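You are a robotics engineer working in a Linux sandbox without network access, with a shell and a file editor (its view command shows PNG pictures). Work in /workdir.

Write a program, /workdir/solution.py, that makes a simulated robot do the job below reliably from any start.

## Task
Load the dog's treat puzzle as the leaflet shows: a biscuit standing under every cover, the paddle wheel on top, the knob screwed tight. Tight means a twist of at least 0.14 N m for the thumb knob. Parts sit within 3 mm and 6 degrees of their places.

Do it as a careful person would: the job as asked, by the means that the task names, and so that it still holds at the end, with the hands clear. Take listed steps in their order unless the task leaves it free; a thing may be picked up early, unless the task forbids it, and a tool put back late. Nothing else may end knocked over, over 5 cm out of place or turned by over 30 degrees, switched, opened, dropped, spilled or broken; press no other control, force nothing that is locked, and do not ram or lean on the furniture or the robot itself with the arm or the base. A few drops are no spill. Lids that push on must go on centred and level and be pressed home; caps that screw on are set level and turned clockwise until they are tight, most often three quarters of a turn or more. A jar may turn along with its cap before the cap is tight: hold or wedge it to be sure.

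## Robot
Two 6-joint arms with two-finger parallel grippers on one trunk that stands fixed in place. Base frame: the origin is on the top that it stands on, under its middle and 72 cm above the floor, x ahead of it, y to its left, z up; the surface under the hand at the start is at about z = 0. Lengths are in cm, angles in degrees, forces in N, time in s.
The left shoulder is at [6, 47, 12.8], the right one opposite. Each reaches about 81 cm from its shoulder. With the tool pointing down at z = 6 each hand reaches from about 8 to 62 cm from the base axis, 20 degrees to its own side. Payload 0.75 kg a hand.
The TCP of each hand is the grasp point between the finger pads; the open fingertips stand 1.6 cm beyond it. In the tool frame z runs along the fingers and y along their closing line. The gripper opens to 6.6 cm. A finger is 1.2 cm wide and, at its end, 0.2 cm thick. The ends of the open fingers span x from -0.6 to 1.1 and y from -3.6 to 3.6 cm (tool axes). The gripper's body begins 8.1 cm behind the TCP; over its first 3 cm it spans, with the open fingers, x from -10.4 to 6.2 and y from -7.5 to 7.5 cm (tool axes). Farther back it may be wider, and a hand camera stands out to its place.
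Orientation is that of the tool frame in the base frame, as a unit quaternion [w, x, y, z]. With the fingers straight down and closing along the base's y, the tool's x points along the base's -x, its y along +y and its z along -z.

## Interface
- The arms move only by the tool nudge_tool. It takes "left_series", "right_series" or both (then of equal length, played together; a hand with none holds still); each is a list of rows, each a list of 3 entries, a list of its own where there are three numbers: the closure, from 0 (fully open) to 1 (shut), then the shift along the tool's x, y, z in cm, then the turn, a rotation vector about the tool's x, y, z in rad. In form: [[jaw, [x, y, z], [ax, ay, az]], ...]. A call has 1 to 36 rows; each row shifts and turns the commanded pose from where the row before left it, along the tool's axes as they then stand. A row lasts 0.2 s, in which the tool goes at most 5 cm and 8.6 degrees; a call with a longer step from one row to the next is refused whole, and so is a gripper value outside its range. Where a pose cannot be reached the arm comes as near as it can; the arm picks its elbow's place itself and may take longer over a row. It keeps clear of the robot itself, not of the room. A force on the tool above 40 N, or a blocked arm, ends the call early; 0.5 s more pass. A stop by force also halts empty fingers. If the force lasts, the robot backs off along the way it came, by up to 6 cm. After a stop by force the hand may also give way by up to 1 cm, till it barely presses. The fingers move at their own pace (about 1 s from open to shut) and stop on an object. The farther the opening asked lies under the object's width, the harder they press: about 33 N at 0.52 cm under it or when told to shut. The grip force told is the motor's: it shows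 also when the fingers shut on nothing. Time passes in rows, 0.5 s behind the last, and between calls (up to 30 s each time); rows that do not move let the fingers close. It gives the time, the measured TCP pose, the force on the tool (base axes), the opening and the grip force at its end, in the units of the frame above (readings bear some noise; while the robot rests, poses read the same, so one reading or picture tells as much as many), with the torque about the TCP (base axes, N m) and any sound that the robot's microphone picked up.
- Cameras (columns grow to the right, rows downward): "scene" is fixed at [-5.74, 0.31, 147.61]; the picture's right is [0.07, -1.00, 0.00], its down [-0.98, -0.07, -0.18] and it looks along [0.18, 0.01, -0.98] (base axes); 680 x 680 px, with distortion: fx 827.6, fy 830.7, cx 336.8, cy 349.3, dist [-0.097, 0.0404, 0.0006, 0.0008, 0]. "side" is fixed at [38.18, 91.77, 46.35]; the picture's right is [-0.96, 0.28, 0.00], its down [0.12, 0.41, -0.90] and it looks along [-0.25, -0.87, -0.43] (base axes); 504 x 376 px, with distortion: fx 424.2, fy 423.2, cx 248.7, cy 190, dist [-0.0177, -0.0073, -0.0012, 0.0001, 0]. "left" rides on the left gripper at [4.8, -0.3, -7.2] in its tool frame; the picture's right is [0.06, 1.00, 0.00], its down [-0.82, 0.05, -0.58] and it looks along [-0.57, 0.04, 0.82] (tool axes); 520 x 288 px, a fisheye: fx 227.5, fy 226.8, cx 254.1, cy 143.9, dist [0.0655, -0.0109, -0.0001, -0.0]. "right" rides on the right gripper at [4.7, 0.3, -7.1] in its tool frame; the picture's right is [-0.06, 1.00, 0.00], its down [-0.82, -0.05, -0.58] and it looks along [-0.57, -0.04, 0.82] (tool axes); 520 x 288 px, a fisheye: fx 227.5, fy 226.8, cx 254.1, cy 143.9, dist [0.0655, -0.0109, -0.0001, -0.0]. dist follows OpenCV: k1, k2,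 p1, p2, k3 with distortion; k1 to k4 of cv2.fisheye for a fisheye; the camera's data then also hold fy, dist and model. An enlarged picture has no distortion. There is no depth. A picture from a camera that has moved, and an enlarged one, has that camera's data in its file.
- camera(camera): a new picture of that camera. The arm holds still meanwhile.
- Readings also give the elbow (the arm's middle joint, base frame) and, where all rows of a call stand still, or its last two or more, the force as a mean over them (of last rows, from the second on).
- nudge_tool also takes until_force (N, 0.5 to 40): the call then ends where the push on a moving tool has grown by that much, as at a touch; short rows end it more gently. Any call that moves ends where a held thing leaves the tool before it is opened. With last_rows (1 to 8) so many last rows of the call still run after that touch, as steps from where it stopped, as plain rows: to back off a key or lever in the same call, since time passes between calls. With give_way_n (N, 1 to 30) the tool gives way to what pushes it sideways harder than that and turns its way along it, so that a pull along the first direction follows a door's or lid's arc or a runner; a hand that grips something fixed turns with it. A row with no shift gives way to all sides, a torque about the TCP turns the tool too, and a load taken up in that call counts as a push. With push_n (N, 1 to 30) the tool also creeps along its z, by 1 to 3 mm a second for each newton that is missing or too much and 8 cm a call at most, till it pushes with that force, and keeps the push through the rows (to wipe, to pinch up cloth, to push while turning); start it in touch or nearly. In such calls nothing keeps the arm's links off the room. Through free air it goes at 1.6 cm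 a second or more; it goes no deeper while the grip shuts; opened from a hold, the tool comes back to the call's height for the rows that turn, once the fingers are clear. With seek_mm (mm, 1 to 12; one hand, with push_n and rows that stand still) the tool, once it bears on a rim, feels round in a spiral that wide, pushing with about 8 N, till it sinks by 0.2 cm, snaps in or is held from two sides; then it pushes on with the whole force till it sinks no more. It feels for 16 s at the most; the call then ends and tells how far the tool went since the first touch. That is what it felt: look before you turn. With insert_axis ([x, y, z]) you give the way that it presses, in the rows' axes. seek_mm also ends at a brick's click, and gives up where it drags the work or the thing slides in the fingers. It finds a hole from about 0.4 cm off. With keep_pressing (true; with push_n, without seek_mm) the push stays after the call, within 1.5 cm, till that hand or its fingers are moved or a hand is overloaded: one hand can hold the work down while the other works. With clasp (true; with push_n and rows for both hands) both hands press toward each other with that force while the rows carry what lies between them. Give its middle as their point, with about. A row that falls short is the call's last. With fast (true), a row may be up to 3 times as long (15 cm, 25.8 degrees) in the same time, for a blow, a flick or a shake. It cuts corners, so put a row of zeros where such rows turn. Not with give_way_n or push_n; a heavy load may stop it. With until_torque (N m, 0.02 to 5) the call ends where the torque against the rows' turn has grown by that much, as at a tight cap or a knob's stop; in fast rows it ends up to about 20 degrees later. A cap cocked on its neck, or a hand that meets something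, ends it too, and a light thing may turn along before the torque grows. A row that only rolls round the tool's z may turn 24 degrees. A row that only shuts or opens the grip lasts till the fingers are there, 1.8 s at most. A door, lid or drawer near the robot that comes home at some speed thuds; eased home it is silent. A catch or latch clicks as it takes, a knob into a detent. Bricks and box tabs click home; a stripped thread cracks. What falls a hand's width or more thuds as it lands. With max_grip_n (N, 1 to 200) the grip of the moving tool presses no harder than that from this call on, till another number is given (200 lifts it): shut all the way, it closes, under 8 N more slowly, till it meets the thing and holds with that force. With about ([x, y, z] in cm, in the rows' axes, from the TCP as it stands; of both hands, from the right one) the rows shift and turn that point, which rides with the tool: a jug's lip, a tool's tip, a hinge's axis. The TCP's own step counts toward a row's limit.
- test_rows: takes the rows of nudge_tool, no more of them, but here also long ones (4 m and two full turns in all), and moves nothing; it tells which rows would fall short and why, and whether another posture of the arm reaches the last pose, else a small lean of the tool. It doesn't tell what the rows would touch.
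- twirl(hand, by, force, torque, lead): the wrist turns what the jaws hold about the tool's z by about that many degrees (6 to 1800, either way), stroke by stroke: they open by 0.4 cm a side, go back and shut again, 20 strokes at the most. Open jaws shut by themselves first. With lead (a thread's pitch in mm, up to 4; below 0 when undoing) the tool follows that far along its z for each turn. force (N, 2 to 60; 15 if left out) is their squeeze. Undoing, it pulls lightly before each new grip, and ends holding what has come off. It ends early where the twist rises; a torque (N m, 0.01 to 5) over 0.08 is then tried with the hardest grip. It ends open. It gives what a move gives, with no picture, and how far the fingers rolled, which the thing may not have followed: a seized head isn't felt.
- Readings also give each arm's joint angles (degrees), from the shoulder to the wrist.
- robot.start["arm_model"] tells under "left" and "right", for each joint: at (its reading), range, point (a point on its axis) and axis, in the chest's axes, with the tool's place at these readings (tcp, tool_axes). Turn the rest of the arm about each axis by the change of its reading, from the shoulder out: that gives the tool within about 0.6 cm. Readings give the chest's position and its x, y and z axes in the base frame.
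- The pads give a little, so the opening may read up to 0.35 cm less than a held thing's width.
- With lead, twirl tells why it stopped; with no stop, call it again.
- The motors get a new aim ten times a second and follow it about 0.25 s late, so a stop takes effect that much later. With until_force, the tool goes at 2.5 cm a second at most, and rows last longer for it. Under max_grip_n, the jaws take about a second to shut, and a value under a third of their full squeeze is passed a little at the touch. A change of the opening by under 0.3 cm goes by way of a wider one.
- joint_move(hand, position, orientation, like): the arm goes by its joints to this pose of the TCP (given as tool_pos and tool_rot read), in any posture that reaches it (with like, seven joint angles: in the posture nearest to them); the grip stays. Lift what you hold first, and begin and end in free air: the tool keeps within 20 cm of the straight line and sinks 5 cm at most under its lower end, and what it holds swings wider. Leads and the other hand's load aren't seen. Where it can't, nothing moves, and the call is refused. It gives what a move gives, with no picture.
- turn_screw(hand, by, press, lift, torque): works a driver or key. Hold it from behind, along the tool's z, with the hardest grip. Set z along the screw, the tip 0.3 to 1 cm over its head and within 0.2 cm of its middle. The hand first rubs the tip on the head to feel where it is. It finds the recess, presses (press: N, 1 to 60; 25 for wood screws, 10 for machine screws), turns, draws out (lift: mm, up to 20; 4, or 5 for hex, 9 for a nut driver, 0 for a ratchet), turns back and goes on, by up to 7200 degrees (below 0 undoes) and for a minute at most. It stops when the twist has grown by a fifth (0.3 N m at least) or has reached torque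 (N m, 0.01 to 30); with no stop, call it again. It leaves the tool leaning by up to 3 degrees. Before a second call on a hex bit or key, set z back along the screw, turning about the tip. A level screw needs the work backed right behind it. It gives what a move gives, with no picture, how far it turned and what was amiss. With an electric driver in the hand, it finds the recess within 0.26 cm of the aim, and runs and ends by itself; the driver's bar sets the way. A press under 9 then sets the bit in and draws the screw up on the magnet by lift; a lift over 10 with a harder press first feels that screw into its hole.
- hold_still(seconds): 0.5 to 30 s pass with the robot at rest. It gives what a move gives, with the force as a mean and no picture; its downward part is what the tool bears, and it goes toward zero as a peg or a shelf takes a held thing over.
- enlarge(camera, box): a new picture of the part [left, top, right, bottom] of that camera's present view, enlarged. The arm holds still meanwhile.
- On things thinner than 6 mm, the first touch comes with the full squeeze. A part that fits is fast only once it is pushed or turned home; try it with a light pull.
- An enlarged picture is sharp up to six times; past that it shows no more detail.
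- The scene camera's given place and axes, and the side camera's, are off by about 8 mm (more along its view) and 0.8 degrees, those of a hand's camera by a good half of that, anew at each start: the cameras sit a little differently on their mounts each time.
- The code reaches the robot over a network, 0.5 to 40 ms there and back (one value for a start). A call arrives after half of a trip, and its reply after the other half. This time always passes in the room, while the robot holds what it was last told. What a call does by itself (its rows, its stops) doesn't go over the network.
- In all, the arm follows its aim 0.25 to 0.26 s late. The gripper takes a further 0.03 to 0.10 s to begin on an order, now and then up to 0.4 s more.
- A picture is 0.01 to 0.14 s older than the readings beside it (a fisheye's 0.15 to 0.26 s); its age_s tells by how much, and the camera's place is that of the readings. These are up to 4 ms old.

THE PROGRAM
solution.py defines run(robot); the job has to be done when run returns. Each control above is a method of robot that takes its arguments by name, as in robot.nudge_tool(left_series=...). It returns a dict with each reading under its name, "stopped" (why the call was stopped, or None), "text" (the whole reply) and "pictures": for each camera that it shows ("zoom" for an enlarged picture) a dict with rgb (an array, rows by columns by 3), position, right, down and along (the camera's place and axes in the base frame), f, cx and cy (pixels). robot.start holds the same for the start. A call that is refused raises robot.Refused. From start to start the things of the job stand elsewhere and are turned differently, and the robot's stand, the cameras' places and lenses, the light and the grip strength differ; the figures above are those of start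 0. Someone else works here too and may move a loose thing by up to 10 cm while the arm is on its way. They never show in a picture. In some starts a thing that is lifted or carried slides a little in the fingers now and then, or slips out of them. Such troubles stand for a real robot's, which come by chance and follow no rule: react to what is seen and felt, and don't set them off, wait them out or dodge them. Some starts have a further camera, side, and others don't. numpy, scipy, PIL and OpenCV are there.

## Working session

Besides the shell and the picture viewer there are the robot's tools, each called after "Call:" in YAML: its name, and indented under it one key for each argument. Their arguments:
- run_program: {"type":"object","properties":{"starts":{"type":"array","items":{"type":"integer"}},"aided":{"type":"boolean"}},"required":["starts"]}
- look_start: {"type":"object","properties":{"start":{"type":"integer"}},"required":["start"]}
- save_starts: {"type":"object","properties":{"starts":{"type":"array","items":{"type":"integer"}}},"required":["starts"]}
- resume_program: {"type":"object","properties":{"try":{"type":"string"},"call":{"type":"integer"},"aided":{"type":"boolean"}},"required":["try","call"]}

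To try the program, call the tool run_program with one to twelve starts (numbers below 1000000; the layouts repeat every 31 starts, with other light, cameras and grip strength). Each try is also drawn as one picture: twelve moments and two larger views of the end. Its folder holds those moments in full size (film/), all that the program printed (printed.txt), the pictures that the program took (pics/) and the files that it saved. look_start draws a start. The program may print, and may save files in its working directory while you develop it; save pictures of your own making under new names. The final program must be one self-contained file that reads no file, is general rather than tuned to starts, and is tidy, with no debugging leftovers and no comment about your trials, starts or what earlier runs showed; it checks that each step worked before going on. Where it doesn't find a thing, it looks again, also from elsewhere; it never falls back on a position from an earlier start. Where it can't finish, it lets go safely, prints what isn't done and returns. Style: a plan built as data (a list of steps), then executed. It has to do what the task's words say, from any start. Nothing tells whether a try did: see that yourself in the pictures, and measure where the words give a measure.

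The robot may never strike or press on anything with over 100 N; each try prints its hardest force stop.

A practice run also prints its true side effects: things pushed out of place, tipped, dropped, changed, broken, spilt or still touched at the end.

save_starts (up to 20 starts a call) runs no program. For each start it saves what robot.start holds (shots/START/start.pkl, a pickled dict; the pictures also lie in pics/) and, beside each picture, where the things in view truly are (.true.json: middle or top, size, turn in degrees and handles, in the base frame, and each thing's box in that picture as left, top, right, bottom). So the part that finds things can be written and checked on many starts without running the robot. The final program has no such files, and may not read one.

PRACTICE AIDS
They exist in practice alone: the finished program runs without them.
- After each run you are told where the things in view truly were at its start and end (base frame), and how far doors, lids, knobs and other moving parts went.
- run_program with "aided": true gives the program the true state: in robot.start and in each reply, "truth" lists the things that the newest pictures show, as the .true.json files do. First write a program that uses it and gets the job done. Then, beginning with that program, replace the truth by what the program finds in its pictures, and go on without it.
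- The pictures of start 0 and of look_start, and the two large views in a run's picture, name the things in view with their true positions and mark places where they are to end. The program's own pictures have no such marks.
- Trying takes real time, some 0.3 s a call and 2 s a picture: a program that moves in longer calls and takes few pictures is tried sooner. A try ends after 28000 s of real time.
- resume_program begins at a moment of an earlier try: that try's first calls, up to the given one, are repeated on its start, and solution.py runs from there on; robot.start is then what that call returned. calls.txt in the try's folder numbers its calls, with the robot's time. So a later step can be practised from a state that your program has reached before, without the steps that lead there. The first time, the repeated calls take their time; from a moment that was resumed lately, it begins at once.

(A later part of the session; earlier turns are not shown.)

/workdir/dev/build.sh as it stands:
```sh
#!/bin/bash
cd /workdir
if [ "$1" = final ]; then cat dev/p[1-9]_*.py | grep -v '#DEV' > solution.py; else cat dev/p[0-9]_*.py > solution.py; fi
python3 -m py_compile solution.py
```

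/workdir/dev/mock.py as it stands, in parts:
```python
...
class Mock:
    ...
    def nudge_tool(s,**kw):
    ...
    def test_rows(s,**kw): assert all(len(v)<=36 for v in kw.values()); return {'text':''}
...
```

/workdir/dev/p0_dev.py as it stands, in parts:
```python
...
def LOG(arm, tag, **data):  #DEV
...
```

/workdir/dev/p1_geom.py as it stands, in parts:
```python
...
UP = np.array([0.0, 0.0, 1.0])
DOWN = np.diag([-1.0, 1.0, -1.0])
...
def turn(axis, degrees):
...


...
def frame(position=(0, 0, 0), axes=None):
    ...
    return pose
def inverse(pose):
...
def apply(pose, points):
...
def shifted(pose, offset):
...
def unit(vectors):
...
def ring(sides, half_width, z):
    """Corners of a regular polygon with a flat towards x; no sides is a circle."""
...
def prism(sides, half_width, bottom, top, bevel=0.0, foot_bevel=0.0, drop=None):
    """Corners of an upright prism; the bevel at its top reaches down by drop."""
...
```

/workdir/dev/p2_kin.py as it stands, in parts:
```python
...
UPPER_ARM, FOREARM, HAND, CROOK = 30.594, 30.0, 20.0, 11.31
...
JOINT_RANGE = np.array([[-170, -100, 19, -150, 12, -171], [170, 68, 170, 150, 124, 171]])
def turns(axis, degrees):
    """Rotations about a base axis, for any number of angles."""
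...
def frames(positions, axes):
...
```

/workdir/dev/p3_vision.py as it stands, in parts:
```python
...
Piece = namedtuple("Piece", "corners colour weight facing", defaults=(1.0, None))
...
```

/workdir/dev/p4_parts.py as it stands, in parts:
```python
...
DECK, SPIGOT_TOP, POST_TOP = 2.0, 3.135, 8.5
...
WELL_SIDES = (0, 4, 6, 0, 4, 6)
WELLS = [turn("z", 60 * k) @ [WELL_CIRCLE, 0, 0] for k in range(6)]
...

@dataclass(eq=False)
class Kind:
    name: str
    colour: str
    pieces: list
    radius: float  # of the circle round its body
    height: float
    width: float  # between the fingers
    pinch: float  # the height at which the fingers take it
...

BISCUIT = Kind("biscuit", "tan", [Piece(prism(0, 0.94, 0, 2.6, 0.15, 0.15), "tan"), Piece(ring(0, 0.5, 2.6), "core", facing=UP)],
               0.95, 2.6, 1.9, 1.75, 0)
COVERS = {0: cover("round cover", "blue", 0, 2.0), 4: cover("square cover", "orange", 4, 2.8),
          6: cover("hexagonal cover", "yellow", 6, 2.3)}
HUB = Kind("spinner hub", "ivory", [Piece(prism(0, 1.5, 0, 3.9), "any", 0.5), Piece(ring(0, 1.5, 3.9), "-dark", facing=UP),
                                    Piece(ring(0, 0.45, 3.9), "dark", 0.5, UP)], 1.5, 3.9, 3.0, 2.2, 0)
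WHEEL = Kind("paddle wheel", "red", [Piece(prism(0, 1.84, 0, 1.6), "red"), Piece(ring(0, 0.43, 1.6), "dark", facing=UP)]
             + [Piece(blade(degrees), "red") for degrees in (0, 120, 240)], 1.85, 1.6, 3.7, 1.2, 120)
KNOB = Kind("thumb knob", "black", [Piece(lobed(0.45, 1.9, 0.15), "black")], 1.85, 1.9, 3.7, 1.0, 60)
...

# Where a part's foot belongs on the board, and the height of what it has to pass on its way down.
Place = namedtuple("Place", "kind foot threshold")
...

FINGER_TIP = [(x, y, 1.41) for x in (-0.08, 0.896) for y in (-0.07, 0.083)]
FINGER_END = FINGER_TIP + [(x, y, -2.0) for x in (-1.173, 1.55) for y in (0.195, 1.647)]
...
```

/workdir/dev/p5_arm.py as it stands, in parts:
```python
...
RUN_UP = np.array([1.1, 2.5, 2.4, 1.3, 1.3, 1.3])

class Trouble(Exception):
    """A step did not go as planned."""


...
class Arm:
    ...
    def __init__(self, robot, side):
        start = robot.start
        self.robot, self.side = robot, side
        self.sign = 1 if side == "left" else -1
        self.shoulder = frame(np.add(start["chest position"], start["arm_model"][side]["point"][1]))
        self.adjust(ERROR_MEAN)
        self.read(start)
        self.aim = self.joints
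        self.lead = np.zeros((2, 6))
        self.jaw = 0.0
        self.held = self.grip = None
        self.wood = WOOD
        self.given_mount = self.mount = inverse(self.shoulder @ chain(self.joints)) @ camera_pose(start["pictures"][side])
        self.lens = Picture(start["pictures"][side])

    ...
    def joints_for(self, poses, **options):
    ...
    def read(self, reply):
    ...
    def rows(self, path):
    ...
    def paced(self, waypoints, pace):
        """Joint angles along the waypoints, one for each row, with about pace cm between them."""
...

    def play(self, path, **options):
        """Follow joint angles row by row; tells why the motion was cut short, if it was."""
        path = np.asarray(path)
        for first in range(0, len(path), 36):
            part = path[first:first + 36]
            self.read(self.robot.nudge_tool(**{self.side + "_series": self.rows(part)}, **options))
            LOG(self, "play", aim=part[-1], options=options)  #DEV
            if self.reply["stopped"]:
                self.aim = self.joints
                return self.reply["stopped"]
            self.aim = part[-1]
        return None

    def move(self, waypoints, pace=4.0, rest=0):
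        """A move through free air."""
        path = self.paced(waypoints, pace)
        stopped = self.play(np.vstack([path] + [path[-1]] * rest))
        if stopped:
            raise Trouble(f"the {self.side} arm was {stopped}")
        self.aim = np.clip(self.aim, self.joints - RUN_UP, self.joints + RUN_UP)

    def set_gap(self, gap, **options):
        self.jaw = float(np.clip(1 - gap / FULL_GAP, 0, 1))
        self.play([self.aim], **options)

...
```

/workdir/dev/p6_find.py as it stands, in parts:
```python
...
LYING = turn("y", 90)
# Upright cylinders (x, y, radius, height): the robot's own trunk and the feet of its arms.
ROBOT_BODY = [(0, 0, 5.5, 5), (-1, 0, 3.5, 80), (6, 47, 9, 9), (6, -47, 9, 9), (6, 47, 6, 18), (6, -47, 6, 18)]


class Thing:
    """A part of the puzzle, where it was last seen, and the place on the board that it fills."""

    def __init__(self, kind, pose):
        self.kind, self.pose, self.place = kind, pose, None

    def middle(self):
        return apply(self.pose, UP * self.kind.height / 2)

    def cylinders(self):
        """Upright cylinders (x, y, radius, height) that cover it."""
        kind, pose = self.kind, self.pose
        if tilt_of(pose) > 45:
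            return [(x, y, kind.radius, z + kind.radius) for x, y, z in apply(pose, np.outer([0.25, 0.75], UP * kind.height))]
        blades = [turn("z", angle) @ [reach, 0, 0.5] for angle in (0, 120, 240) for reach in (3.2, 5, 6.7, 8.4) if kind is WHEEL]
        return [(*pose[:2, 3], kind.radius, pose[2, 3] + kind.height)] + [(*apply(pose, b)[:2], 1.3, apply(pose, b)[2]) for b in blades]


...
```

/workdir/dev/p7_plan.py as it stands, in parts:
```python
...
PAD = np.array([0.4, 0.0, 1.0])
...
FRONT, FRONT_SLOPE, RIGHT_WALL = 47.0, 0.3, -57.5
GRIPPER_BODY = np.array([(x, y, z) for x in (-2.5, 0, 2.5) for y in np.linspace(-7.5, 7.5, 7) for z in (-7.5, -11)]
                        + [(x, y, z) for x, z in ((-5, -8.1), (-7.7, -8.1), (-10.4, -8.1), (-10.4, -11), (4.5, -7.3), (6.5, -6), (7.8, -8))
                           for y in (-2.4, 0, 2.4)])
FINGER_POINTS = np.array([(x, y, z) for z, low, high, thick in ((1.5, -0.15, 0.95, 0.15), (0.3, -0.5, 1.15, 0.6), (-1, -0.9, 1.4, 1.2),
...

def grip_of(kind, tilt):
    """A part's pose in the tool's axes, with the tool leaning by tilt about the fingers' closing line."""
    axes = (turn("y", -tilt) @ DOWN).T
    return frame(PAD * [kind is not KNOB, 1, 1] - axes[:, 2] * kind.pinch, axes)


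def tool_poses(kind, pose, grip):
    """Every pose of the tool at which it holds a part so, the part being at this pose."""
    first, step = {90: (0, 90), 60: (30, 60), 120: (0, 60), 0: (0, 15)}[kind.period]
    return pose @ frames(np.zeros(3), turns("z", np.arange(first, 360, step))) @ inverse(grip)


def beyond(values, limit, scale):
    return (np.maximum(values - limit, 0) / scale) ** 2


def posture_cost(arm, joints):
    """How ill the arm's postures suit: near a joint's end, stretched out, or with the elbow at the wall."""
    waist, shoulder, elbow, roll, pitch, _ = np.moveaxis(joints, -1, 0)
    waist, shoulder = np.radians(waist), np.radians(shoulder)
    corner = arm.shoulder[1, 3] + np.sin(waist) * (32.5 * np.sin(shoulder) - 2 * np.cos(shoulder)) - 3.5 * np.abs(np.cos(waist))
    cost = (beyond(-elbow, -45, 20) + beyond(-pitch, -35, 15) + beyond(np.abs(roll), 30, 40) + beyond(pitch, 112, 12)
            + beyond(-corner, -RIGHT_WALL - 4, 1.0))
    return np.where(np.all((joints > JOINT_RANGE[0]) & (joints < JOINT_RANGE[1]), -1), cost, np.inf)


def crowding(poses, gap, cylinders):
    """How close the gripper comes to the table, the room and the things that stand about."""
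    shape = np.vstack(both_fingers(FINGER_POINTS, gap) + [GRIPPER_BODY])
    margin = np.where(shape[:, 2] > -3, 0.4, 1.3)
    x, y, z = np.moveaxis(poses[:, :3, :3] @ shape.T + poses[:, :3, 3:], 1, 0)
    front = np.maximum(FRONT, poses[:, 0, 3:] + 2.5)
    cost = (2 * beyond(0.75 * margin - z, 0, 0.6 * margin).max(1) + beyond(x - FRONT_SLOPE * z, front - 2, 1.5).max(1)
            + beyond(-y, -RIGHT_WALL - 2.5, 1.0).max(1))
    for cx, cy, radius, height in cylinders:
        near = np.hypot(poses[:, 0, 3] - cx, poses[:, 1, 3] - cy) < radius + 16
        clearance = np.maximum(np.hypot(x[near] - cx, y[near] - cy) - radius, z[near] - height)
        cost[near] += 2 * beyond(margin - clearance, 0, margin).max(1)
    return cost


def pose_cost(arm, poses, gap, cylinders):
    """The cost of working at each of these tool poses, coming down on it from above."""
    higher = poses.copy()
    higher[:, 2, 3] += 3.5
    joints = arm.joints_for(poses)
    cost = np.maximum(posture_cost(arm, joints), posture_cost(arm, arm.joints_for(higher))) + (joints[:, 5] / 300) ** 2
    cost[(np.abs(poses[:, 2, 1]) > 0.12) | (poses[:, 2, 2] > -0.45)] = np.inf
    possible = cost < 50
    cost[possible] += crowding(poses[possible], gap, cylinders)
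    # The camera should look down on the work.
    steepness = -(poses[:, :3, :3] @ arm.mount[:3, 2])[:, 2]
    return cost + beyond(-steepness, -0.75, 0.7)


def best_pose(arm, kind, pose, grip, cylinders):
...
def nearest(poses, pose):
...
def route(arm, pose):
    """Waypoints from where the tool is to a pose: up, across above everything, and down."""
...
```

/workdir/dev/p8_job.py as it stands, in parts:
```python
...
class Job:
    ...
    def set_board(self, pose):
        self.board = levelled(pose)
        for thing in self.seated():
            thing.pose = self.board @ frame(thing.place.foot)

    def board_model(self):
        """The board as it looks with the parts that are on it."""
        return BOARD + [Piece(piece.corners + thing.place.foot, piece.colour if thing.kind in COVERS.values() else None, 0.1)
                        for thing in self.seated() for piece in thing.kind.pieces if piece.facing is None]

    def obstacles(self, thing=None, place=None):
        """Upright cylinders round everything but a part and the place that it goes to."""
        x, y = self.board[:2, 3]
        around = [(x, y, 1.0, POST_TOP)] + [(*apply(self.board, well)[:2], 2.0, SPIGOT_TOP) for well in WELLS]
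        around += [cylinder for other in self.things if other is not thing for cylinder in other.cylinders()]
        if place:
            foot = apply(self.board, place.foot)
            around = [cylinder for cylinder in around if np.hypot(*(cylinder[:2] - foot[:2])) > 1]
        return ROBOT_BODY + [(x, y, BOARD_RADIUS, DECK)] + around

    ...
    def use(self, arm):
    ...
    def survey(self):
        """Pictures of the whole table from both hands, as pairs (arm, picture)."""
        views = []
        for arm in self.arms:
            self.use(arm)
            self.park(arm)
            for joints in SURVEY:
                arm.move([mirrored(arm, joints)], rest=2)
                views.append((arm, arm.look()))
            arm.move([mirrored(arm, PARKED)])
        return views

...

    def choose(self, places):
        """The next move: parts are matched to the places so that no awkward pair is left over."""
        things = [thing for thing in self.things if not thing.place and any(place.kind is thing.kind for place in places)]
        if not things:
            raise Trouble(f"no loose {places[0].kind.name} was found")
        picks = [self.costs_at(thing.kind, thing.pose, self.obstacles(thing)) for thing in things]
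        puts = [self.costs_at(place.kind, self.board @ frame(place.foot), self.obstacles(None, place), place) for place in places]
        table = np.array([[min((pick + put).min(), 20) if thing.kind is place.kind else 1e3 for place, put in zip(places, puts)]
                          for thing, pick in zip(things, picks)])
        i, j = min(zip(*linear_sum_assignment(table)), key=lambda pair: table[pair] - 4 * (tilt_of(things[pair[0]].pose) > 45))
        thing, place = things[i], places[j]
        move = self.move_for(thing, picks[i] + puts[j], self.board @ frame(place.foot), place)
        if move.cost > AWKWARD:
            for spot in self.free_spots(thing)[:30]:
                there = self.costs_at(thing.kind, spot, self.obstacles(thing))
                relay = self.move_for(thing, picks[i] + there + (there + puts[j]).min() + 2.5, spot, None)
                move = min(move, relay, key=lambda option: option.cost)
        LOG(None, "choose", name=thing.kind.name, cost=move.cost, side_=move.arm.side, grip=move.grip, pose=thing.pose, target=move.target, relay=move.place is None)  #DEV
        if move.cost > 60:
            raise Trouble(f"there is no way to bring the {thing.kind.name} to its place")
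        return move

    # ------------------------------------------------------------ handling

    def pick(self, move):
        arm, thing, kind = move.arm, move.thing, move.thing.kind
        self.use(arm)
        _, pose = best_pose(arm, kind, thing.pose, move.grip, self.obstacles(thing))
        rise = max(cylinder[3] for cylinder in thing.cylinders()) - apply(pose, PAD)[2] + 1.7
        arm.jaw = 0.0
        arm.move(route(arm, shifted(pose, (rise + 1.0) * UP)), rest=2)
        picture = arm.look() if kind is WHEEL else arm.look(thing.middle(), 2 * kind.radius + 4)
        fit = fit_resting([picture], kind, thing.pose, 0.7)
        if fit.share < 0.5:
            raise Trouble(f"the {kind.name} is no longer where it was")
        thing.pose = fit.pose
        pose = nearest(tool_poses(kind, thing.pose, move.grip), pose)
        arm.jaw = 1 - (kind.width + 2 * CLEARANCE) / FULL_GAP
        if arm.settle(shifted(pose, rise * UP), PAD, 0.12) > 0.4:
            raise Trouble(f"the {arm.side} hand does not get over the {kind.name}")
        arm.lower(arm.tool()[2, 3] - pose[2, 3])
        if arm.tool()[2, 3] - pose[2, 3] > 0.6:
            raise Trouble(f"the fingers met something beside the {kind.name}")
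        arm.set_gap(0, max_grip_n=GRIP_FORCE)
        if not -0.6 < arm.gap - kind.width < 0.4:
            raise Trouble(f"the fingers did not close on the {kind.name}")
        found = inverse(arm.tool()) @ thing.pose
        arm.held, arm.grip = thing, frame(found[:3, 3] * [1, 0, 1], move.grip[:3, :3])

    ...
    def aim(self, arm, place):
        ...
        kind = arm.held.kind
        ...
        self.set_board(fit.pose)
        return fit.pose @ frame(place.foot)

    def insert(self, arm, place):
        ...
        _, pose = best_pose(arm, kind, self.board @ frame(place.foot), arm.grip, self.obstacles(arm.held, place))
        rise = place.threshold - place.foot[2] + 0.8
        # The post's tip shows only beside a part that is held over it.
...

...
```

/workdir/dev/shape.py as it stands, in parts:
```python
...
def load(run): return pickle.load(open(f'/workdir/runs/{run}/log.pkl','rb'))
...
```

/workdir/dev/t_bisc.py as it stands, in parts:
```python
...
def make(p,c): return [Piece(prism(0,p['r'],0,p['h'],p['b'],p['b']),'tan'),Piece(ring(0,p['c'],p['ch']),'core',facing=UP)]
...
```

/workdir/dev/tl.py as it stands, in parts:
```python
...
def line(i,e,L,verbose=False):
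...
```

View /workdir/m.png

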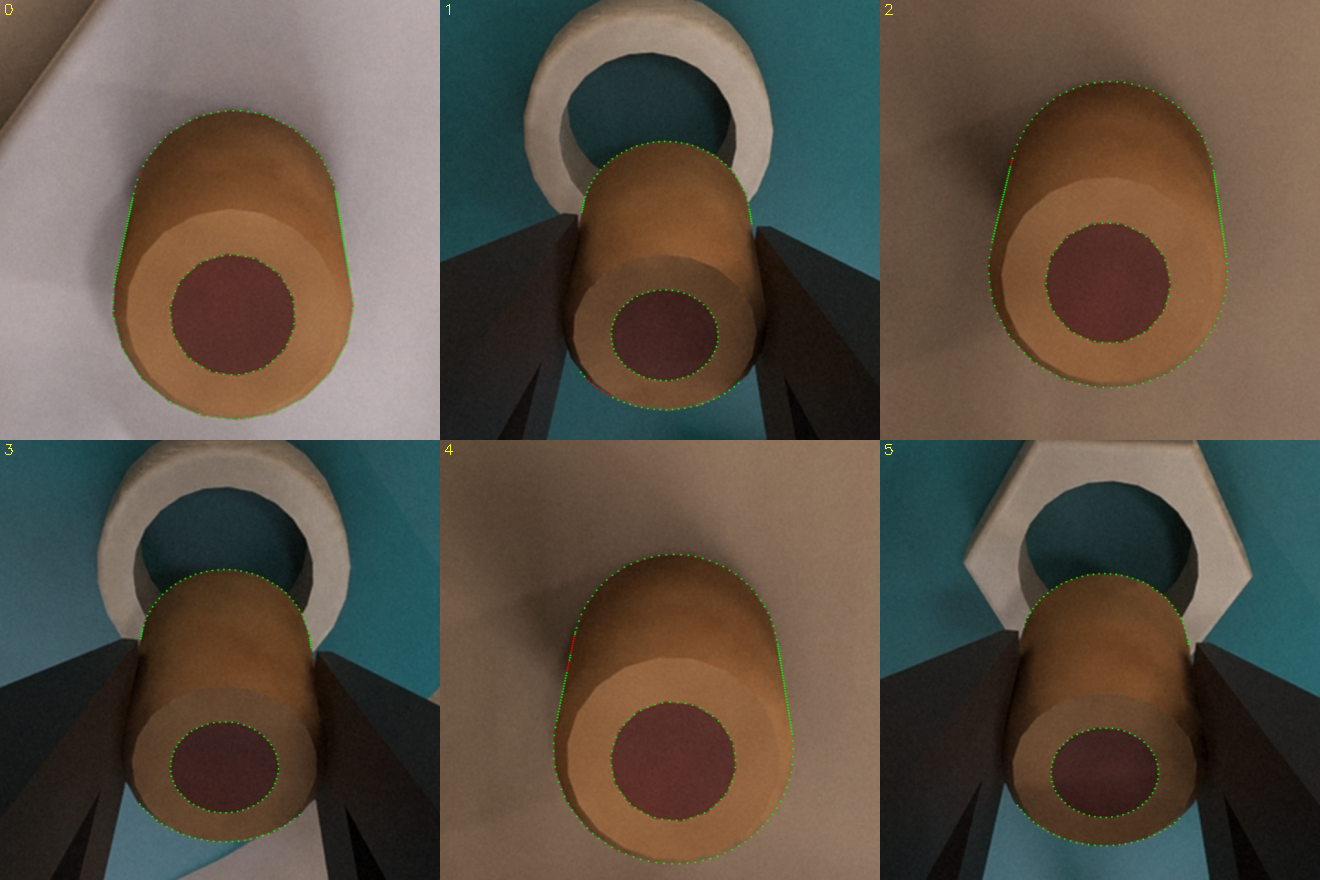

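```bash
cd /workdir/dev; export OMP_NUM_THREADS=1 OPENBLAS_NUM_THREADS=1; cat > ed.py <<'E'
def sub(f,old,new,n=1):
    s=open('/workdir/dev/'+f).read(); assert s.count(old)>=1,(f,old); assert n!=1 or s.count(old)==1,('many',f,old); open('/workdir/dev/'+f,'w').write(s.replace(old,new))
def between(f,a,b,new):
    s=open('/workdir/dev/'+f).read(); i=s.index(a); j=s.index(b,i) if b else len(s); open('/workdir/dev/'+f,'w').write(s[:i]+new+s[j:])
E
python3 - <<'E'
from ed import *
between('p4_parts.py','BISCUIT = Kind','COVERS = {','''BISCUIT = Kind("biscuit", "tan", [Piece(prism(0, 0.955, 0, 2.6, 0.155, 0.155), "tan"), Piece(ring(0, 0.49, 2.6), "core", facing=UP),
                                  Piece(ring(0, 0.49, 0), "core", facing=-UP)], 0.95, 2.6, 1.9, 1.75, 0)
''')
between('p4_parts.py','# Where a part','FINGER_TIP =','''# A part's pose on the board, and the height of what it has to pass on its way down.
Place = namedtuple("Place", "kind pose threshold")
WELL_PLACES = [Place(BISCUIT, frame(well + DECK * UP), SPIGOT_TOP) for well in WELLS]
COVER_PLACES = [Place(COVERS[sides], frame(well + DECK * UP), DECK + BISCUIT.height) for well, sides in zip(WELLS, WELL_SIDES)]
HUB_PLACE = Place(HUB, frame(DECK * UP), POST_TOP)
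WHEEL_PLACE = Place(WHEEL, frame((DECK + HUB.height) * UP, turn("z", 90)), POST_TOP)
KNOB_PLACE = Place(KNOB, frame((DECK + HUB.height + WHEEL.height) * UP), POST_TOP)

''')
sub('p4_parts.py','Place = namedtuple("Place", "kind pose threshold")','''@dataclass(eq=False)
class Place:
    """A part's pose on the board, and the height of what it has to pass on its way down."""
    kind: Kind
    pose: np.ndarray
    threshold: float

''')
sub('p4_parts.py',"# A part's pose on the board, and the height of what it has to pass on its way down.\n","\n")
# arm
sub('p5_arm.py','''        self.held = self.grip = None
''','''        self.held = self.grip = None
        self.shunned = []
''')
between('p5_arm.py','    def play(','    def set_gap','''    def can_follow(self, waypoints):
        try:
            reply = self.robot.test_rows(**{self.side + "_series": self.rows(waypoints)})
        except self.robot.Refused:
            return False
        return "would fall short" not in reply["text"]

    def play(self, path, **options):
        """Follow joint angles row by row; tells why the motion was cut short, if it was."""
        path = np.asarray(path)
        for first in range(0, len(path), 36):
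            part = path[first:first + 36]
            self.read(self.robot.nudge_tool(**{self.side + "_series": self.rows(part)}, **options))
            LOG(self, "play", aim=part[-1], options=options)  #DEV
            stopped = self.reply["stopped"] or (SHORT if "out of reach" in self.reply["text"] else None)
            if stopped:
                self.aim = self.joints
                return stopped
            self.aim = part[-1]
        return None

    def move(self, waypoints, pace=4.0, rest=0):
        """A move through free air."""
        stopped = self.play(np.vstack([self.paced(waypoints, pace)] + [waypoints[-1]] * rest))
        if stopped == SHORT and np.abs(self.joints - waypoints[-1]).max() < 20:
            stopped = self.play(np.vstack([self.paced(waypoints[-1:], pace)] + [waypoints[-1]] * rest))
        if stopped:
            raise Trouble(f"the {self.side} arm's move was cut short ({stopped})")
        self.aim = np.clip(self.aim, self.joints - RUN_UP, self.joints + RUN_UP)

''')
sub('p5_arm.py','''                raise Trouble(f"the {self.side} arm was {stopped}")''','''                raise Trouble(f"the {self.side} arm's move was cut short ({stopped})")''')
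sub('p5_arm.py','''

class Trouble''','''SHORT = "out of reach"


class Trouble''')
sub('p6_find.py','(6, 47, 9, 9), (6, -47, 9, 9)','(6, 47, 9, 9), (6, -47, 9, 9)')
# plan
between('p7_plan.py','def grip_of','def beyond','''def grip_of(kind, tilt):
    """A part's pose in the tool's axes, with the tool leaning by tilt about the fingers' closing line."""
    axes = (turn("y", -tilt) @ DOWN).T
    return frame(PAD * [kind is not KNOB, 1, 1] - axes[:, 2] * kind.pinch, axes @ turn("z", 90))


def likenesses(kind, pose):
    """The pose of a part at every turn about its axis that offers the fingers the same hold."""
    return pose @ frames(np.zeros(3), turns("z", np.arange(0, 360, {0: 15, 120: 60}.get(kind.period, kind.period))))


def tool_poses(kind, pose, grip):
    """Every pose of the tool at which it holds a part so, the part being at this pose."""
    return likenesses(kind, pose) @ inverse(grip)


''')
sub('p7_plan.py','axes @ turn("z", 90))','axes @ turn("z", 90 * (kind is not WHEEL)))')
between('p7_plan.py','def posture_cost','def crowding','''def posture_cost(arm, joints):
    """How ill the arm's postures suit: near a joint's end, stretched out, at the trunk, or with the elbow at the wall."""
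    waist, shoulder, elbow, roll, pitch, _ = np.moveaxis(joints, -1, 0)
    waist, shoulder = np.radians(waist), np.radians(shoulder)
    corner = arm.shoulder[1, 3] + np.sin(waist) * (32.5 * np.sin(shoulder) - 2 * np.cos(shoulder)) - 3.5 * np.abs(np.cos(waist))
    wrist = UPPER_ARM * np.sin(shoulder + np.radians(CROOK)) + FOREARM * np.sin(shoulder + np.radians(elbow))
    trunk = np.array(TRUNK) - arm.shoulder[:2, 3]
    ahead, beside = trunk[0] * np.cos(waist) + trunk[1] * np.sin(waist), trunk[0] * np.sin(waist) - trunk[1] * np.cos(waist)
    cost = (beyond(-elbow, -45, 20) + beyond(elbow, 152, 3) + beyond(-pitch, -35, 15) + beyond(np.abs(roll), 30, 40) + beyond(pitch, 112, 12)
            + beyond(-corner, -RIGHT_WALL - 4, 1.0) + beyond(-np.hypot(beside, np.maximum(ahead - wrist, 0)), -10, 1.0))
    return np.where(np.all((joints > JOINT_RANGE[0]) & (joints < JOINT_RANGE[1]), -1), cost, np.inf)


''')
sub('p7_plan.py','''    possible = cost < 50
''','''    for shunned in arm.shunned:
        cost += 30 * np.exp(-np.sum((joints - shunned) ** 2, 1) / 12 ** 2)
    possible = cost < 50
''')
sub('p7_plan.py','''GRIPPER_BODY = np.array([(x, y, z) for x in (-2.5, 0, 2.5) for y in np.linspace(-7.5, 7.5, 7) for z in (-7.5, -11)]
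''','''GRIPPER_BODY = np.array([(x, y, z) for x in (-2.5, 0, 2.5) for y in np.linspace(-7.5, 7.5, 7) for z in (-7.5, -11)]
                        + [(x, y, -15) for x in (-7, 0, 3) for y in (-3, 3)]
''')
between('p6_find.py','# Upright cylinders (x, y, radius, height): the robot','\n\nclass Thing','''TRUNK = (-1, 0)
# Upright cylinders (x, y, radius, height): the robot's own trunk and the feet of its arms.
ROBOT_BODY = [(0, 0, 5.5, 5), (*TRUNK, 3.5, 80), (6, 47, 10.5, 8.7), (6, -47, 10.5, 8.7), (6, 47, 6, 18), (6, -47, 6, 18)]
''')
# job
sub('p8_job.py','self.board @ frame(thing.place.foot)','self.board @ thing.place.pose')
sub('p8_job.py','Piece(piece.corners + thing.place.foot,','Piece(apply(thing.place.pose, piece.corners),')
sub('p8_job.py','foot = apply(self.board, place.foot)','foot = (self.board @ place.pose)[:3, 3]')
sub('p8_job.py','self.board @ frame(place.foot)','self.board @ place.pose',0)
sub('p8_job.py','fit.pose @ frame(place.foot)','fit.pose @ place.pose')
sub('p8_job.py','place.foot[2]','place.pose[2, 3]')
sub('p8_job.py','''    def choose(self, places):
        """The next move:''','''    def cheapest(self, places):
        """The next move:''')
sub('p8_job.py','''        LOG(None, "choose", name=thing.kind.name, cost=move.cost, side_=move.arm.side, grip=move.grip, pose=thing.pose, target=move.target, relay=move.place is None)  #DEV
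        if move.cost > 60:
            raise Trouble(f"there is no way to bring the {thing.kind.name} to its place")
        return move
''','''        LOG(None, "choose", name=thing.kind.name, cost=move.cost, side_=move.arm.side, grip=move.grip, pose=thing.pose, target=move.target, relay=move.place is None)  #DEV
        return move

    def reachable(self, arm, pose):
        """Ask the robot whether the tool gets to a pose and a little farther; if not, that posture is shunned."""
        farther = shifted(pose, 0.6 * (unit((arm.shoulder - pose)[:3, 3] * [1, 1, 0]) - UP))
        if arm.can_follow(route(arm, pose) + [arm.joints_for(farther)]):
            return True
        arm.shunned.append(arm.joints_for(pose))
        return False

    def choose(self, places):
        """The cheapest move that the arm can make."""
        for _ in range(25):
            cost, arm, thing, grip, target, place = move = self.cheapest(places)
            if cost > 60:
                break
            self.use(arm)
            ends = (thing.pose, self.obstacles(thing)), (target, self.obstacles(thing, place))
            if all(self.reachable(arm, best_pose(arm, thing.kind, pose, grip, obstacles)[1]) for pose, obstacles in ends):
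                return move
        raise Trouble(f"there is no way to bring the {thing.kind.name} to its place")
''')
sub('p8_job.py','''        self.use(arm)
        _, pose = best_pose(arm, kind, thing.pose''','''        _, pose = best_pose(arm, kind, thing.pose''')
sub('p8_job.py','frame(found[:3, 3] * [1, 0, 1], move.grip[:3, :3])','frame(found[:3, 3] * [1, 0, 1], nearest(likenesses(kind, move.grip), found)[:3, :3])')
E
./build.sh; python3 - <<'E'
import json,glob
for n in range(20):
    T={}
    for f in glob.glob(f'/workdir/shots/{n}/pics/*.true.json'):
        for t in json.load(open(f))['things']: T[(t['name'],tuple(t['centre']))]=t
    print(n,[(k[0].split()[-1],k[1][:2]) for k in T if k[0] in('paddle wheel','spinner hub','thumb knob')])
E
```

```text
0 [('hub', (46.7, 6.6)), ('wheel', (40.3, 26.9)), ('knob', (44.4, -32.3))]
1 [('hub', (15.4, -32.1)), ('wheel', (42.5, 24.1)), ('knob', (39.8, -41.0))]
2 [('hub', (26.9, -42.1)), ('wheel', (36.7, 29.7)), ('knob', (31.6, -25.6))]
3 [('hub', (39.4, -28.1)), ('wheel', (42.5, 22.1)), ('knob', (44.5, -34.8))]
4 [('hub', (17.8, -14.4)), ('wheel', (41.5, 20.3)), ('knob', (13.1, -32.8))]
5 [('hub', (17.1, -37.4)), ('wheel', (42.6, 22.6)), ('knob', (11.7, -18.8))]
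6 [('hub', (7.5, -17.8)), ('wheel', (41.2, 25.6)), ('knob', (19.7, -48.2))]
7 [('hub', (47.2, -23.9)), ('wheel', (42.6, 24.2)), ('knob', (13.4, -18.9))]
8 [('hub', (26.1, -28.4)), ('wheel', (41.9, 28.3)), ('knob', (27.9, -41.9))]
9 [('hub', (42.8, -26.3)), ('wheel', (41.6, 24.5)), ('knob', (21.3, -25.7))]
10 [('hub', (44.0, -16.8)), ('wheel', (41.8, 28.5)), ('knob', (31.6, -46.4))]
11 [('hub', (47.8, -8.4)), ('wheel', (42.5, 23.9)), ('knob', (45.2, -26.1))]
12 [('hub', (38.2, -44.6)), ('wheel', (42.1, 22.0)), ('knob', (28.6, -24.7))]
13 [('hub', (36.3, -21.8)), ('wheel', (36.5, 22.1)), ('knob', (26.9, -46.3))]
14 [('hub', (24.5, -43.9)), ('wheel', (41.6, 17.4)), ('knob', (15.2, -25.1))]
15 [('hub', (44.6, -26.6)), ('wheel', (42.3, 26.1)), ('knob', (12.9, -31.3))]
16 [('hub', (39.0, -24.0)), ('wheel', (40.1, 27.2)), ('knob', (13.8, -32.9))]
17 [('hub', (43.9, 4.3)), ('wheel', (37.6, 23.7)), ('knob', (29.3, -32.6))]
18 [('hub', (14.3, -32.9)), ('wheel', (41.5, 22.8)), ('knob', (35.2, -32.7))]
19 [('hub', (45.8, -24.5)), ('wheel', (41.9, 23.3)), ('knob', (39.2, -44.0))]
```

Call:
run_program:
  starts: [0,1,3,9]
  aided: true

```text
start 0: the program ran to its end; ended at 550 s after 373 calls; force stops 0; side effects: none; picture: runs/011_start0/film.png
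truly, at the start (base frame, cm): treat puzzle board middle [29.5, 2.4, 4.2], turned -176.0 degrees; dog biscuit middle [23.0, 38.6, 0.9], turned -4.0 degrees; round cover middle [43.2, -22.2, 1.8], turned -37.0 degrees; dog biscuit middle [39.9, 39.4, 1.3], turned 117.0 degrees; square cover middle [28.3, -34.9, 1.8], turned -98.0 degrees; dog biscuit middle [10.1, 9.8, 1.3], turned -140.0 degrees; hexagonal cover middle [24.3, -27.6, 1.8], turned 84.0 degrees; dog biscuit middle [8.7, 21.0, 1.3], turned 17.0 degrees; round cover middle [12.1, -22.1, 1.8], turned -132.0 degrees; dog biscuit middle [7.5, 27.9, 1.3], turned 11.0 degrees; square cover middle [10.4, -5.0, 1.8], turned 103.0 degrees; dog biscuit middle [19.8, 22.9, 2.0], turned -90.0 degrees; hexagonal cover middle [28.9, -18.5, 1.8], turned -64.0 degrees; spinner hub middle [46.7, 6.6, 2.0], turned 172.0 degrees; paddle wheel middle [40.3, 26.9, 0.8], turned 87.0 degrees; thumb knob middle [44.4, -32.3, 1.0], turned 104.0 degrees
truly, at the end (base frame, cm): treat puzzle board middle [29.5, 2.4, 4.2], turned -176.0 degrees; dog biscuit middle [23.0, 38.6, 0.9], turned -4.0 degrees; round cover middle [43.2, -22.2, 1.8], turned -37.0 degrees; dog biscuit middle [25.8, -5.1, 3.3], turned 91.0 degrees; square cover middle [28.3, -34.9, 1.8], turned -98.0 degrees; dog biscuit middle [34.2, -4.7, 3.3], turned -165.0 degrees; hexagonal cover middle [24.3, -27.6, 1.8], turned 84.0 degrees; dog biscuit middle [37.8, 2.9, 3.3], turned 49.0 degrees; round cover middle [12.1, -22.1, 1.8], turned -132.0 degrees; dog biscuit middle [33.1, 10.0, 3.3], turned 45.0 degrees; square cover middle [10.4, -5.0, 1.8], turned 103.0 degrees; dog biscuit middle [21.2, 1.8, 3.3], turned -101.0 degrees; hexagonal cover middle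 [28.9, -18.5, 1.8], turned -64.0 degrees; spinner hub middle [46.7, 6.6, 2.0], turned 172.0 degrees; paddle wheel middle [40.3, 26.9, 0.8], turned 87.0 degrees; thumb knob middle [44.4, -32.3, 1.0], turned 104.0 degrees
Trying again: there is no way to bring the biscuit to its place
Trying again: there is no way to bring the biscuit to its place
Trying again: there is no way to bring the biscuit to its place
Trying again: there is no way to bring the biscuit to its place
Trying again: there is no way to bring the biscuit to its place
Trying again: there is no way to bring the biscuit to its place
Stopped: 1 of its places are still empty. Not done: stand a biscuit in every well; put a cover over every biscuit; slide the hub onto the post; put the paddle wheel on top; set the knob on the post; take the hands away

start 1: the program ran to its end; ended at 418 s after 286 calls; force stops 0; side effects: tp hub is still touched; picture: runs/011_start1/film.png
truly, at the start (base frame, cm): treat puzzle board middle [33.3, -2.9, 4.2], turned -88.0 degrees; dog biscuit middle [19.6, 15.8, 2.0], turned -135.0 degrees; round cover middle [28.4, -35.2, 1.8], turned -71.0 degrees; dog biscuit middle [11.2, 0.7, 1.3], turned -171.0 degrees; square cover middle [27.7, -25.0, 1.8], turned 76.0 degrees; dog biscuit middle [37.3, 37.3, 1.3], turned -93.0 degrees; hexagonal cover middle [22.3, -45.2, 1.8], turned 156.0 degrees; dog biscuit middle [1.4, 12.1, 1.3], turned 51.0 degrees; round cover middle [14.0, -17.6, 1.8], turned 71.0 degrees; dog biscuit middle [28.8, 38.5, 1.3], turned -103.0 degrees; square cover middle [38.9, -21.1, 1.8], turned -95.0 degrees; dog biscuit middle [14.8, -6.4, 1.3], turned -159.0 degrees; hexagonal cover middle [15.4, -27.9, 1.8], turned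 -89.0 degrees; spinner hub middle [15.4, -32.1, 2.0], turned 119.0 degrees; paddle wheel middle [42.5, 24.1, 0.8], turned 93.0 degrees; thumb knob middle [39.8, -41.0, 1.0], turned -46.0 degrees
truly, at the end (base frame, cm): treat puzzle board middle [33.1, -2.7, 4.2], turned -87.0 degrees; dog biscuit middle [40.1, 1.8, 3.3], turned -133.0 degrees; round cover middle [33.6, -11.0, 3.8], turned -52.0 degrees; dog biscuit middle [40.6, -6.4, 3.3], turned -167.0 degrees; square cover middle [25.5, 1.1, 3.8], turned 93.0 degrees; dog biscuit middle [26.2, -7.3, 3.3], turned -147.0 degrees; hexagonal cover middle [26.1, -7.3, 3.8], turned -147.0 degrees; dog biscuit middle [32.6, 5.6, 3.3], turned 52.0 degrees; round cover middle [32.5, 5.7, 3.8], turned 60.0 degrees; dog biscuit middle [25.6, 1.0, 3.3], turned -145.0 degrees; square cover middle [40.5, -6.5, 3.8], turned -87.0 degrees; dog biscuit middle [33.5, -11.0, 3.3], turned 176.0 degrees; hexagonal cover middle [40.1, 2.0, 3.8], turned 33.0 degrees; spinner hub middle [20.2, -32.6, 4.7], turned 131.0 degrees; paddle wheel middle [42.5, 24.1, 0.8], turned 93.0 degrees; thumb knob middle [39.8, -41.0, 1.0], turned -46.0 degrees
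Trying again: the spinner hub is not seen in the hand
Stopped: the spinner hub is not seen in the hand. Not done: slide the hub onto the post; put the paddle wheel on top; set the knob on the post; take the hands away

start 3: the program ran to its end; ended at 559 s after 371 calls; force stops 0; side effects: none; picture: runs/011_start3/film.png
truly, at the start (base frame, cm): treat puzzle board middle [33.2, -4.3, 4.2], turned 88.0 degrees; dog biscuit middle [45.3, 37.1, 1.3], turned -69.0 degrees; round cover middle [45.7, -23.0, 1.8], turned -77.0 degrees; dog biscuit middle [16.9, 36.2, 1.3], turned 114.0 degrees; square cover middle [23.7, -35.6, 1.8], turned 2.0 degrees; dog biscuit middle [25.1, 34.4, 1.3], turned 158.0 degrees; hexagonal cover middle [41.2, -44.8, 1.8], turned -170.0 degrees; dog biscuit middle [11.4, 10.4, 1.3], turned 82.0 degrees; round cover middle [26.1, -26.3, 1.8], turned 92.0 degrees; dog biscuit middle [16.4, 11.4, 1.3], turned 133.0 degrees; square cover middle [24.5, -44.1, 1.8], turned -53.0 degrees; dog biscuit middle [32.6, 35.1, 1.3], turned -139.0 degrees; hexagonal cover middle [17.5, -22.3, 1.8], turned 50.0 degrees; spinner hub middle [39.4, -28.1, 2.0], turned 44.0 degrees; paddle wheel middle [42.5, 22.1, 0.8], turned 87.0 degrees; thumb knob middle [44.5, -34.8, 1.0], turned 148.0 degrees
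truly, at the end (base frame, cm): treat puzzle board middle [33.2, -4.3, 4.2], turned 88.0 degrees; dog biscuit middle [33.6, 4.1, 3.3], turned 87.0 degrees; round cover middle [32.9, -12.7, 3.8], turned 161.0 degrees; dog biscuit middle [26.2, 0.3, 3.3], turned 9.0 degrees; square cover middle [26.1, 0.2, 3.8], turned -2.0 degrees; dog biscuit middle [40.6, -0.3, 3.3], turned 142.0 degrees; hexagonal cover middle [25.8, -8.1, 3.8], turned 27.0 degrees; dog biscuit middle [40.4, -8.6, 3.3], turned 34.0 degrees; round cover middle [33.6, 4.1, 3.8], turned 75.0 degrees; dog biscuit middle [33.0, -12.6, 3.3], turned 115.0 degrees; square cover middle [40.4, -8.7, 3.8], turned -2.0 degrees; dog biscuit middle [25.8, -8.1, 3.3], turned 175.0 degrees; hexagonal cover middle [40.7, -0.3, 3.8], turned -32.0 degrees; spinner hub middle [33.2, -4.2, 4.0], turned 42.0 degrees; paddle wheel middle [34.3, -2.5, 6.7], turned -32.0 degrees; thumb knob middle [33.2, -4.3, 9.3], turned 53.0 degrees
Trying again: the biscuit is no longer where it was

start 9: the program ran to its end; ended at 1056 s after 708 calls; force stops 1, the hardest at 48 N; side effects: none; picture: runs/011_start9/film.png
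truly, at the start (base frame, cm): treat puzzle board middle [31.3, -3.0, 4.2], turned -88.0 degrees; dog biscuit middle [50.0, 0.1, 1.3], turned -5.0 degrees; round cover middle [25.1, -49.3, 1.8], turned 149.0 degrees; dog biscuit middle [34.8, 38.4, 1.3], turned -36.0 degrees; square cover middle [32.9, -28.5, 1.8], turned -20.0 degrees; dog biscuit middle [27.2, 36.9, 1.3], turned 23.0 degrees; hexagonal cover middle [26.6, -41.0, 1.8], turned -25.0 degrees; dog biscuit middle [12.6, 11.7, 1.3], turned 116.0 degrees; round cover middle [34.4, -21.6, 1.8], turned 101.0 degrees; dog biscuit middle [13.8, 21.1, 1.3], turned 147.0 degrees; square cover middle [48.4, -15.4, 1.8], turned -99.0 degrees; dog biscuit middle [23.5, 27.5, 2.0], turned -127.0 degrees; hexagonal cover middle [33.9, -38.8, 1.8], turned -146.0 degrees; spinner hub middle [42.8, -26.3, 2.0], turned -23.0 degrees; paddle wheel middle [41.6, 24.5, 0.8], turned 92.0 degrees; thumb knob middle [21.3, -25.7, 1.0], turned -11.0 degrees
truly, at the end (base frame, cm): treat puzzle board middle [31.3, -5.1, 4.2], turned -85.0 degrees; dog biscuit middle [30.2, -20.1, 1.0], turned -84.0 degrees; round cover middle [32.0, -13.5, 3.8], turned 146.0 degrees; dog biscuit middle [31.9, -7.1, 3.0], turned -92.0 degrees; square cover middle [38.9, -8.7, 3.8], turned 5.0 degrees; hexagonal cover middle [24.4, -9.8, 3.8], turned 35.0 degrees; dog biscuit middle [33.4, -24.8, 1.0], turned -82.0 degrees; round cover middle [30.7, 3.2, 3.8], turned 107.0 degrees; dog biscuit middle [24.0, -1.7, 3.5], turned 122.0 degrees; square cover middle [23.8, -1.5, 3.8], turned 94.0 degrees; dog biscuit middle [30.7, 3.1, 3.3], turned -116.0 degrees; hexagonal cover middle [38.2, -0.3, 3.8], turned -85.0 degrees; spinner hub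 middle [38.9, -25.9, 1.5], turned 44.0 degrees; paddle wheel middle [41.6, 24.5, 0.8], turned 92.0 degrees; thumb knob middle [21.3, -25.7, 1.0], turned -11.0 degrees; biscuit plate middle [25.4, 22.3, 0.4], turned -89.0 degrees
Trying again: the board is no longer where it was
Trying again: the spinner hub does not go into its place
Trying again: the spinner hub is not seen in the hand
Trying again: no loose spinner hub was found
Trying again: no loose spinner hub was found
Trying again: no loose spinner hub was found
Trying again: no loose spinner hub was found
Stopped: 1 of its places are still empty. Not done: slide the hub onto the post; put the paddle wheel on top; set the knob on the post; take the hands away
```

```bash
cd /workdir/dev; export OMP_NUM_THREADS=1 OPENBLAS_NUM_THREADS=1; python3 tl.py 011_start9 | cut -c1-170 | head -44; echo; python3 tl.py 011_start3 | tail -8 | cut -c1-170; echo;  python3 tl.py 011_start1 | tail -16 | cut -c1-170
```

```text
81 calibrated [31.43 -2.71] 92.1 misfit max 0.8 n 12
121 CHOOSE biscuit left cost 0.0 tilt 0 at [23.5 27.8  0.6] lean 0 -> [31.1  5.7] relay False
143 inserted biscuit seen-target [ 0.13 -0.06  0.04] tilt 2.0 tool-goal [-0.07  0.02  0.12] grip [0.18 0.02 2.77] t 86
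146 CHOOSE biscuit left cost 0.0 tilt 0 at [13.8 21.4 -0.2] lean 0 -> [24.   1.3] relay False
164 inserted biscuit seen-target [0.26 0.03 0.08] tilt 2.4 tool-goal [0.09 0.15 0.23] grip [0.27 0.   2.89] t 103
167 CHOOSE biscuit left cost 0.0 tilt 0 at [27.2 37.2 -0.1] lean 0 -> [38.6  1.8] relay False
203 inserted biscuit seen-target [ 0.01 -0.18  0.25] tilt 0.1 tool-goal [-0.05 -0.2   0.25] grip [0.35 0.02 2.86] t 138
206 CHOOSE biscuit left cost 0.0 tilt -8 at [34.7 38.7 -0. ] lean 0 -> [24.4 -7.1] relay False
236 inserted biscuit seen-target [ 0.2  -0.18  0.25] tilt 1.3 tool-goal [ 0.07 -0.06  0.36] grip [0.39 0.02 2.55] t 168
239 CHOOSE biscuit right cost 0.1 tilt -8 at [12.6 12.  -0.1] lean 0 -> [38.9 -6.6] relay False
278 inserted biscuit seen-target [0.14 0.01 0.22] tilt 1.4 tool-goal [0.04 0.01 0.29] grip [ 0.44 -0.02  2.71] t 209
281 CHOOSE biscuit right cost 1.0 tilt 24 at [50.   0.5  0.1] lean 0 -> [ 31.6 -11.2] relay False
309 inserted biscuit seen-target [-0.03 -0.06  0.21] tilt 0.9 tool-goal [-0.11 -0.08  0.13] grip [-0.31 -0.    2.33] t 241
312 CHOOSE hexagonal cover right cost 0.0 tilt 0 at [ 34.1 -38.6  -0.1] lean 0 -> [24.2 -7.2] relay False
327 TROUBLE the board is no longer where it was
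397 CHOOSE hexagonal cover right cost 0.0 tilt 8 at [ 26.7 -40.9  -0.2] lean 0 -> [24.7 -9.3] relay False
423 inserted hexagonal cover seen-target [-0.04  0.03  0.04] tilt 0.8 tool-goal [-0.12  0.08  0.06] grip [ 0.14 -0.06  2.84] t 354
426 CHOOSE round cover right cost 0.0 tilt -8 at [ 34.5 -21.4   0.1] lean 0 -> [30.8  3.8] relay False
452 inserted round cover seen-target [-0.03  0.2   1.03] tilt 1.2 tool-goal [-0.04  0.2   0.99] grip [ 0.56 -0.01  2.44] t 380
472 inserted round cover seen-target [-0.05  0.01  0.42] tilt 2.8 tool-goal [-0.1  0.1  0.5] grip [ 0.61 -0.04  2.45] t 394
475 CHOOSE hexagonal cover right cost 0.0 tilt -8 at [ 37.9 -43.1  -0.2] lean 0 -> [38.5  0.2] relay False
505 inserted hexagonal cover seen-target [-0.09 -0.05  0.17] tilt 0.5 tool-goal [-0.15  0.02  0.16] grip [ 0.96 -0.03  2.78] t 426
508 CHOOSE square cover right cost 0.1 tilt 0 at [ 32.9 -28.3   0. ] lean 0 -> [39.2 -8.1] relay False
534 inserted square cover seen-target [-0.11  0.29 -0.06] tilt 5.9 tool-goal [-0.16  0.09  0.02] grip [ 0.01 -0.01  2.82] t 452
537 CHOOSE round cover right cost 0.1 tilt 8 at [ 25.3 -49.1  -0.1] lean 0 -> [ 32.3 -13. ] relay False
573 inserted round cover seen-target [0.02 0.03 0.11] tilt 0.2 tool-goal [-0.04  0.07  0.11] grip [ 0.14 -0.03  2.67] t 487
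576 CHOOSE square cover right cost 0.7 tilt 24 at [ 49.  -15.2   0. ] lean 0 -> [24. -1.] relay False
600 inserted square cover seen-target [ 0.01 -0.03  0.1 ] tilt 0.1 tool-goal [-0.04 -0.06  0.02] grip [-0.37  0.    2.65] t 516
603 CHOOSE spinner hub right cost 0.2 tilt 16 at [ 42.9 -26.    0. ] lean 0 -> [31.6 -4.5] relay False
633 inserted spinner hub seen-target [-0.04  0.19  2.42] tilt 1.6 tool-goal [-0.15  0.14  1.51] grip [ 0.02 -0.01  2.28] t 550
655 inserted spinner hub seen-target [-0.06  0.12  1.77] tilt 1.2 tool-goal [-0.12  0.12  1.74] grip [ 0.   -0.03  2.24] t 568
679 inserted spinner hub seen-target [-0.06  0.07  1.68] tilt 1.1 tool-goal [-0.11  0.12  1.65] grip [-0.07 -0.04  2.22] t 588
695 inserted spinner hub seen-target [-0.1   0.03  1.67] tilt 0.1 tool-goal [-0.15  0.12  1.65] grip [-0.04 -0.05  2.22] t 602
697 TROUBLE the spinner hub does not go into its place
758 CHOOSE spinner hub right cost 0.1 tilt -8 at [ 41.1 -27.1  -0. ] lean 0 -> [31.6 -4.5] relay False
790 inserted spinner hub seen-target [0.03 0.06 1.69] tilt 0.5 tool-goal [0.09 0.35 1.17] grip [ 0.97 -0.02  2.61] t 702
812 inserted spinner hub seen-target [ 0.02 -0.05  1.78] tilt 0.9 tool-goal [0.11 0.36 1.04] grip [ 1.29 -0.03  1.64] t 722
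836 inserted spinner hub seen-target [-0.09 -0.16  1.75] tilt 1.4 tool-goal [0.12 0.49 1.08] grip [ 1.82 -0.01  0.92] t 744
863 TROUBLE the spinner hub is not seen in the hand
936 TROUBLE no loose spinner hub was found
1000 TROUBLE no loose spinner hub was found
1064 TROUBLE no loose spinner hub was found
1128 TROUBLE no loose spinner hub was found

499 inserted round cover seen-target [0.05 0.08 0.05] tilt 0.3 tool-goal [-0.06  0.03  0.1 ] grip [-0.27 -0.01  2.59] t 439
502 CHOOSE spinner hub right cost 0.0 tilt 0 at [ 39.7 -28.1  -0. ] lean 0 -> [33.5 -4.2] relay False
524 inserted spinner hub seen-target [0.01 0.05 0.14] tilt 0.4 tool-goal [-0.09  0.02  0.17] grip [ 0.51 -0.02  2.91] t 463
527 CHOOSE paddle wheel left cost 0.7 tilt 24 at [44.7 22.1  0. ] lean 0 -> [33.5 -4.3] relay False
557 inserted paddle wheel seen-target [ 0.02 -0.07  0.22] tilt 0.6 tool-goal [-0.02 -0.01  0.22] grip [-0.21 -0.    1.93] t 503
560 CHOOSE thumb knob right cost 3.7 tilt 24 at [ 44.9 -34.9  -0. ] lean 0 -> [ 31.2 -30.4] relay True
579 CHOOSE thumb knob right cost 0.0 tilt 0 at [ 31.2 -30.4   0. ] lean 0 -> [33.5 -4.2] relay False
603 inserted thumb knob seen-target [-0.    0.02  0.73] tilt 0.3 tool-goal [-0.04  0.1   0.7 ] grip [ 0.3  -0.02  1.57] t 553

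281 inserted biscuit seen-target [ 0.17 -0.25 -0.05] tilt 1.6 tool-goal [ 0.08 -0.05  0.08] grip [0.54 0.03 2.76] t 218
284 CHOOSE round cover right cost 0.0 tilt 0 at [ 28.4 -35.4   0. ] lean 0 -> [ 33.8 -11.4] relay False
309 inserted round cover seen-target [-0.    0.01  0.11] tilt 0.6 tool-goal [-0.02  0.07  0.13] grip [ 0.31 -0.02  2.67] t 250
312 CHOOSE square cover right cost 0.0 tilt 0 at [ 27.8 -25.3   0. ] lean 0 -> [25.6  0.9] relay False
332 inserted square cover seen-target [-0.08 -0.04  0.06] tilt 0.7 tool-goal [-0.06  0.02  0.08] grip [ 0.24 -0.01  2.83] t 271
335 CHOOSE round cover right cost 0.1 tilt -8 at [ 14.1 -17.8  -0. ] lean 0 -> [32.7  5.5] relay False
357 inserted round cover seen-target [-0.03 -0.02  0.22] tilt 1.6 tool-goal [-0.06  0.03  0.25] grip [ 0.59 -0.01  2.86] t 294
360 CHOOSE square cover right cost 0.1 tilt 0 at [ 39.  -21.4  -0.1] lean 0 -> [40.6 -6.7] relay False
382 inserted square cover seen-target [-0.12 -0.06  0.04] tilt 0.4 tool-goal [-0.09  0.04  0.04] grip [0.33 0.01 2.74] t 316
385 CHOOSE hexagonal cover right cost 0.2 tilt 16 at [ 22.3 -45.4  -0. ] lean 0 -> [26.1 -7.6] relay False
409 inserted hexagonal cover seen-target [-0.01 -0.03  0.08] tilt 0.2 tool-goal [-0.02  0.01  0.05] grip [-0.21 -0.01  2.69] t 343
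412 CHOOSE hexagonal cover right cost 0.3 tilt 16 at [ 15.4 -28.1   0. ] lean 0 -> [40.2  1.8] relay False
434 inserted hexagonal cover seen-target [-0.02 -0.04  0.31] tilt 0.3 tool-goal [-0.06  0.07  0.29] grip [-0.22  0.    2.8 ] t 367
437 CHOOSE spinner hub right cost 0.4 tilt 24 at [ 15.4 -32.3  -0.1] lean 0 -> [33.2 -3. ] relay False
468 inserted spinner hub seen-target [-1.81  1.42  1.64] tilt 7.7 tool-goal [-1.64  1.17  1.91] grip [-0.91  0.02  2.97] t 402
483 TROUBLE the spinner hub is not seen in the hand
```

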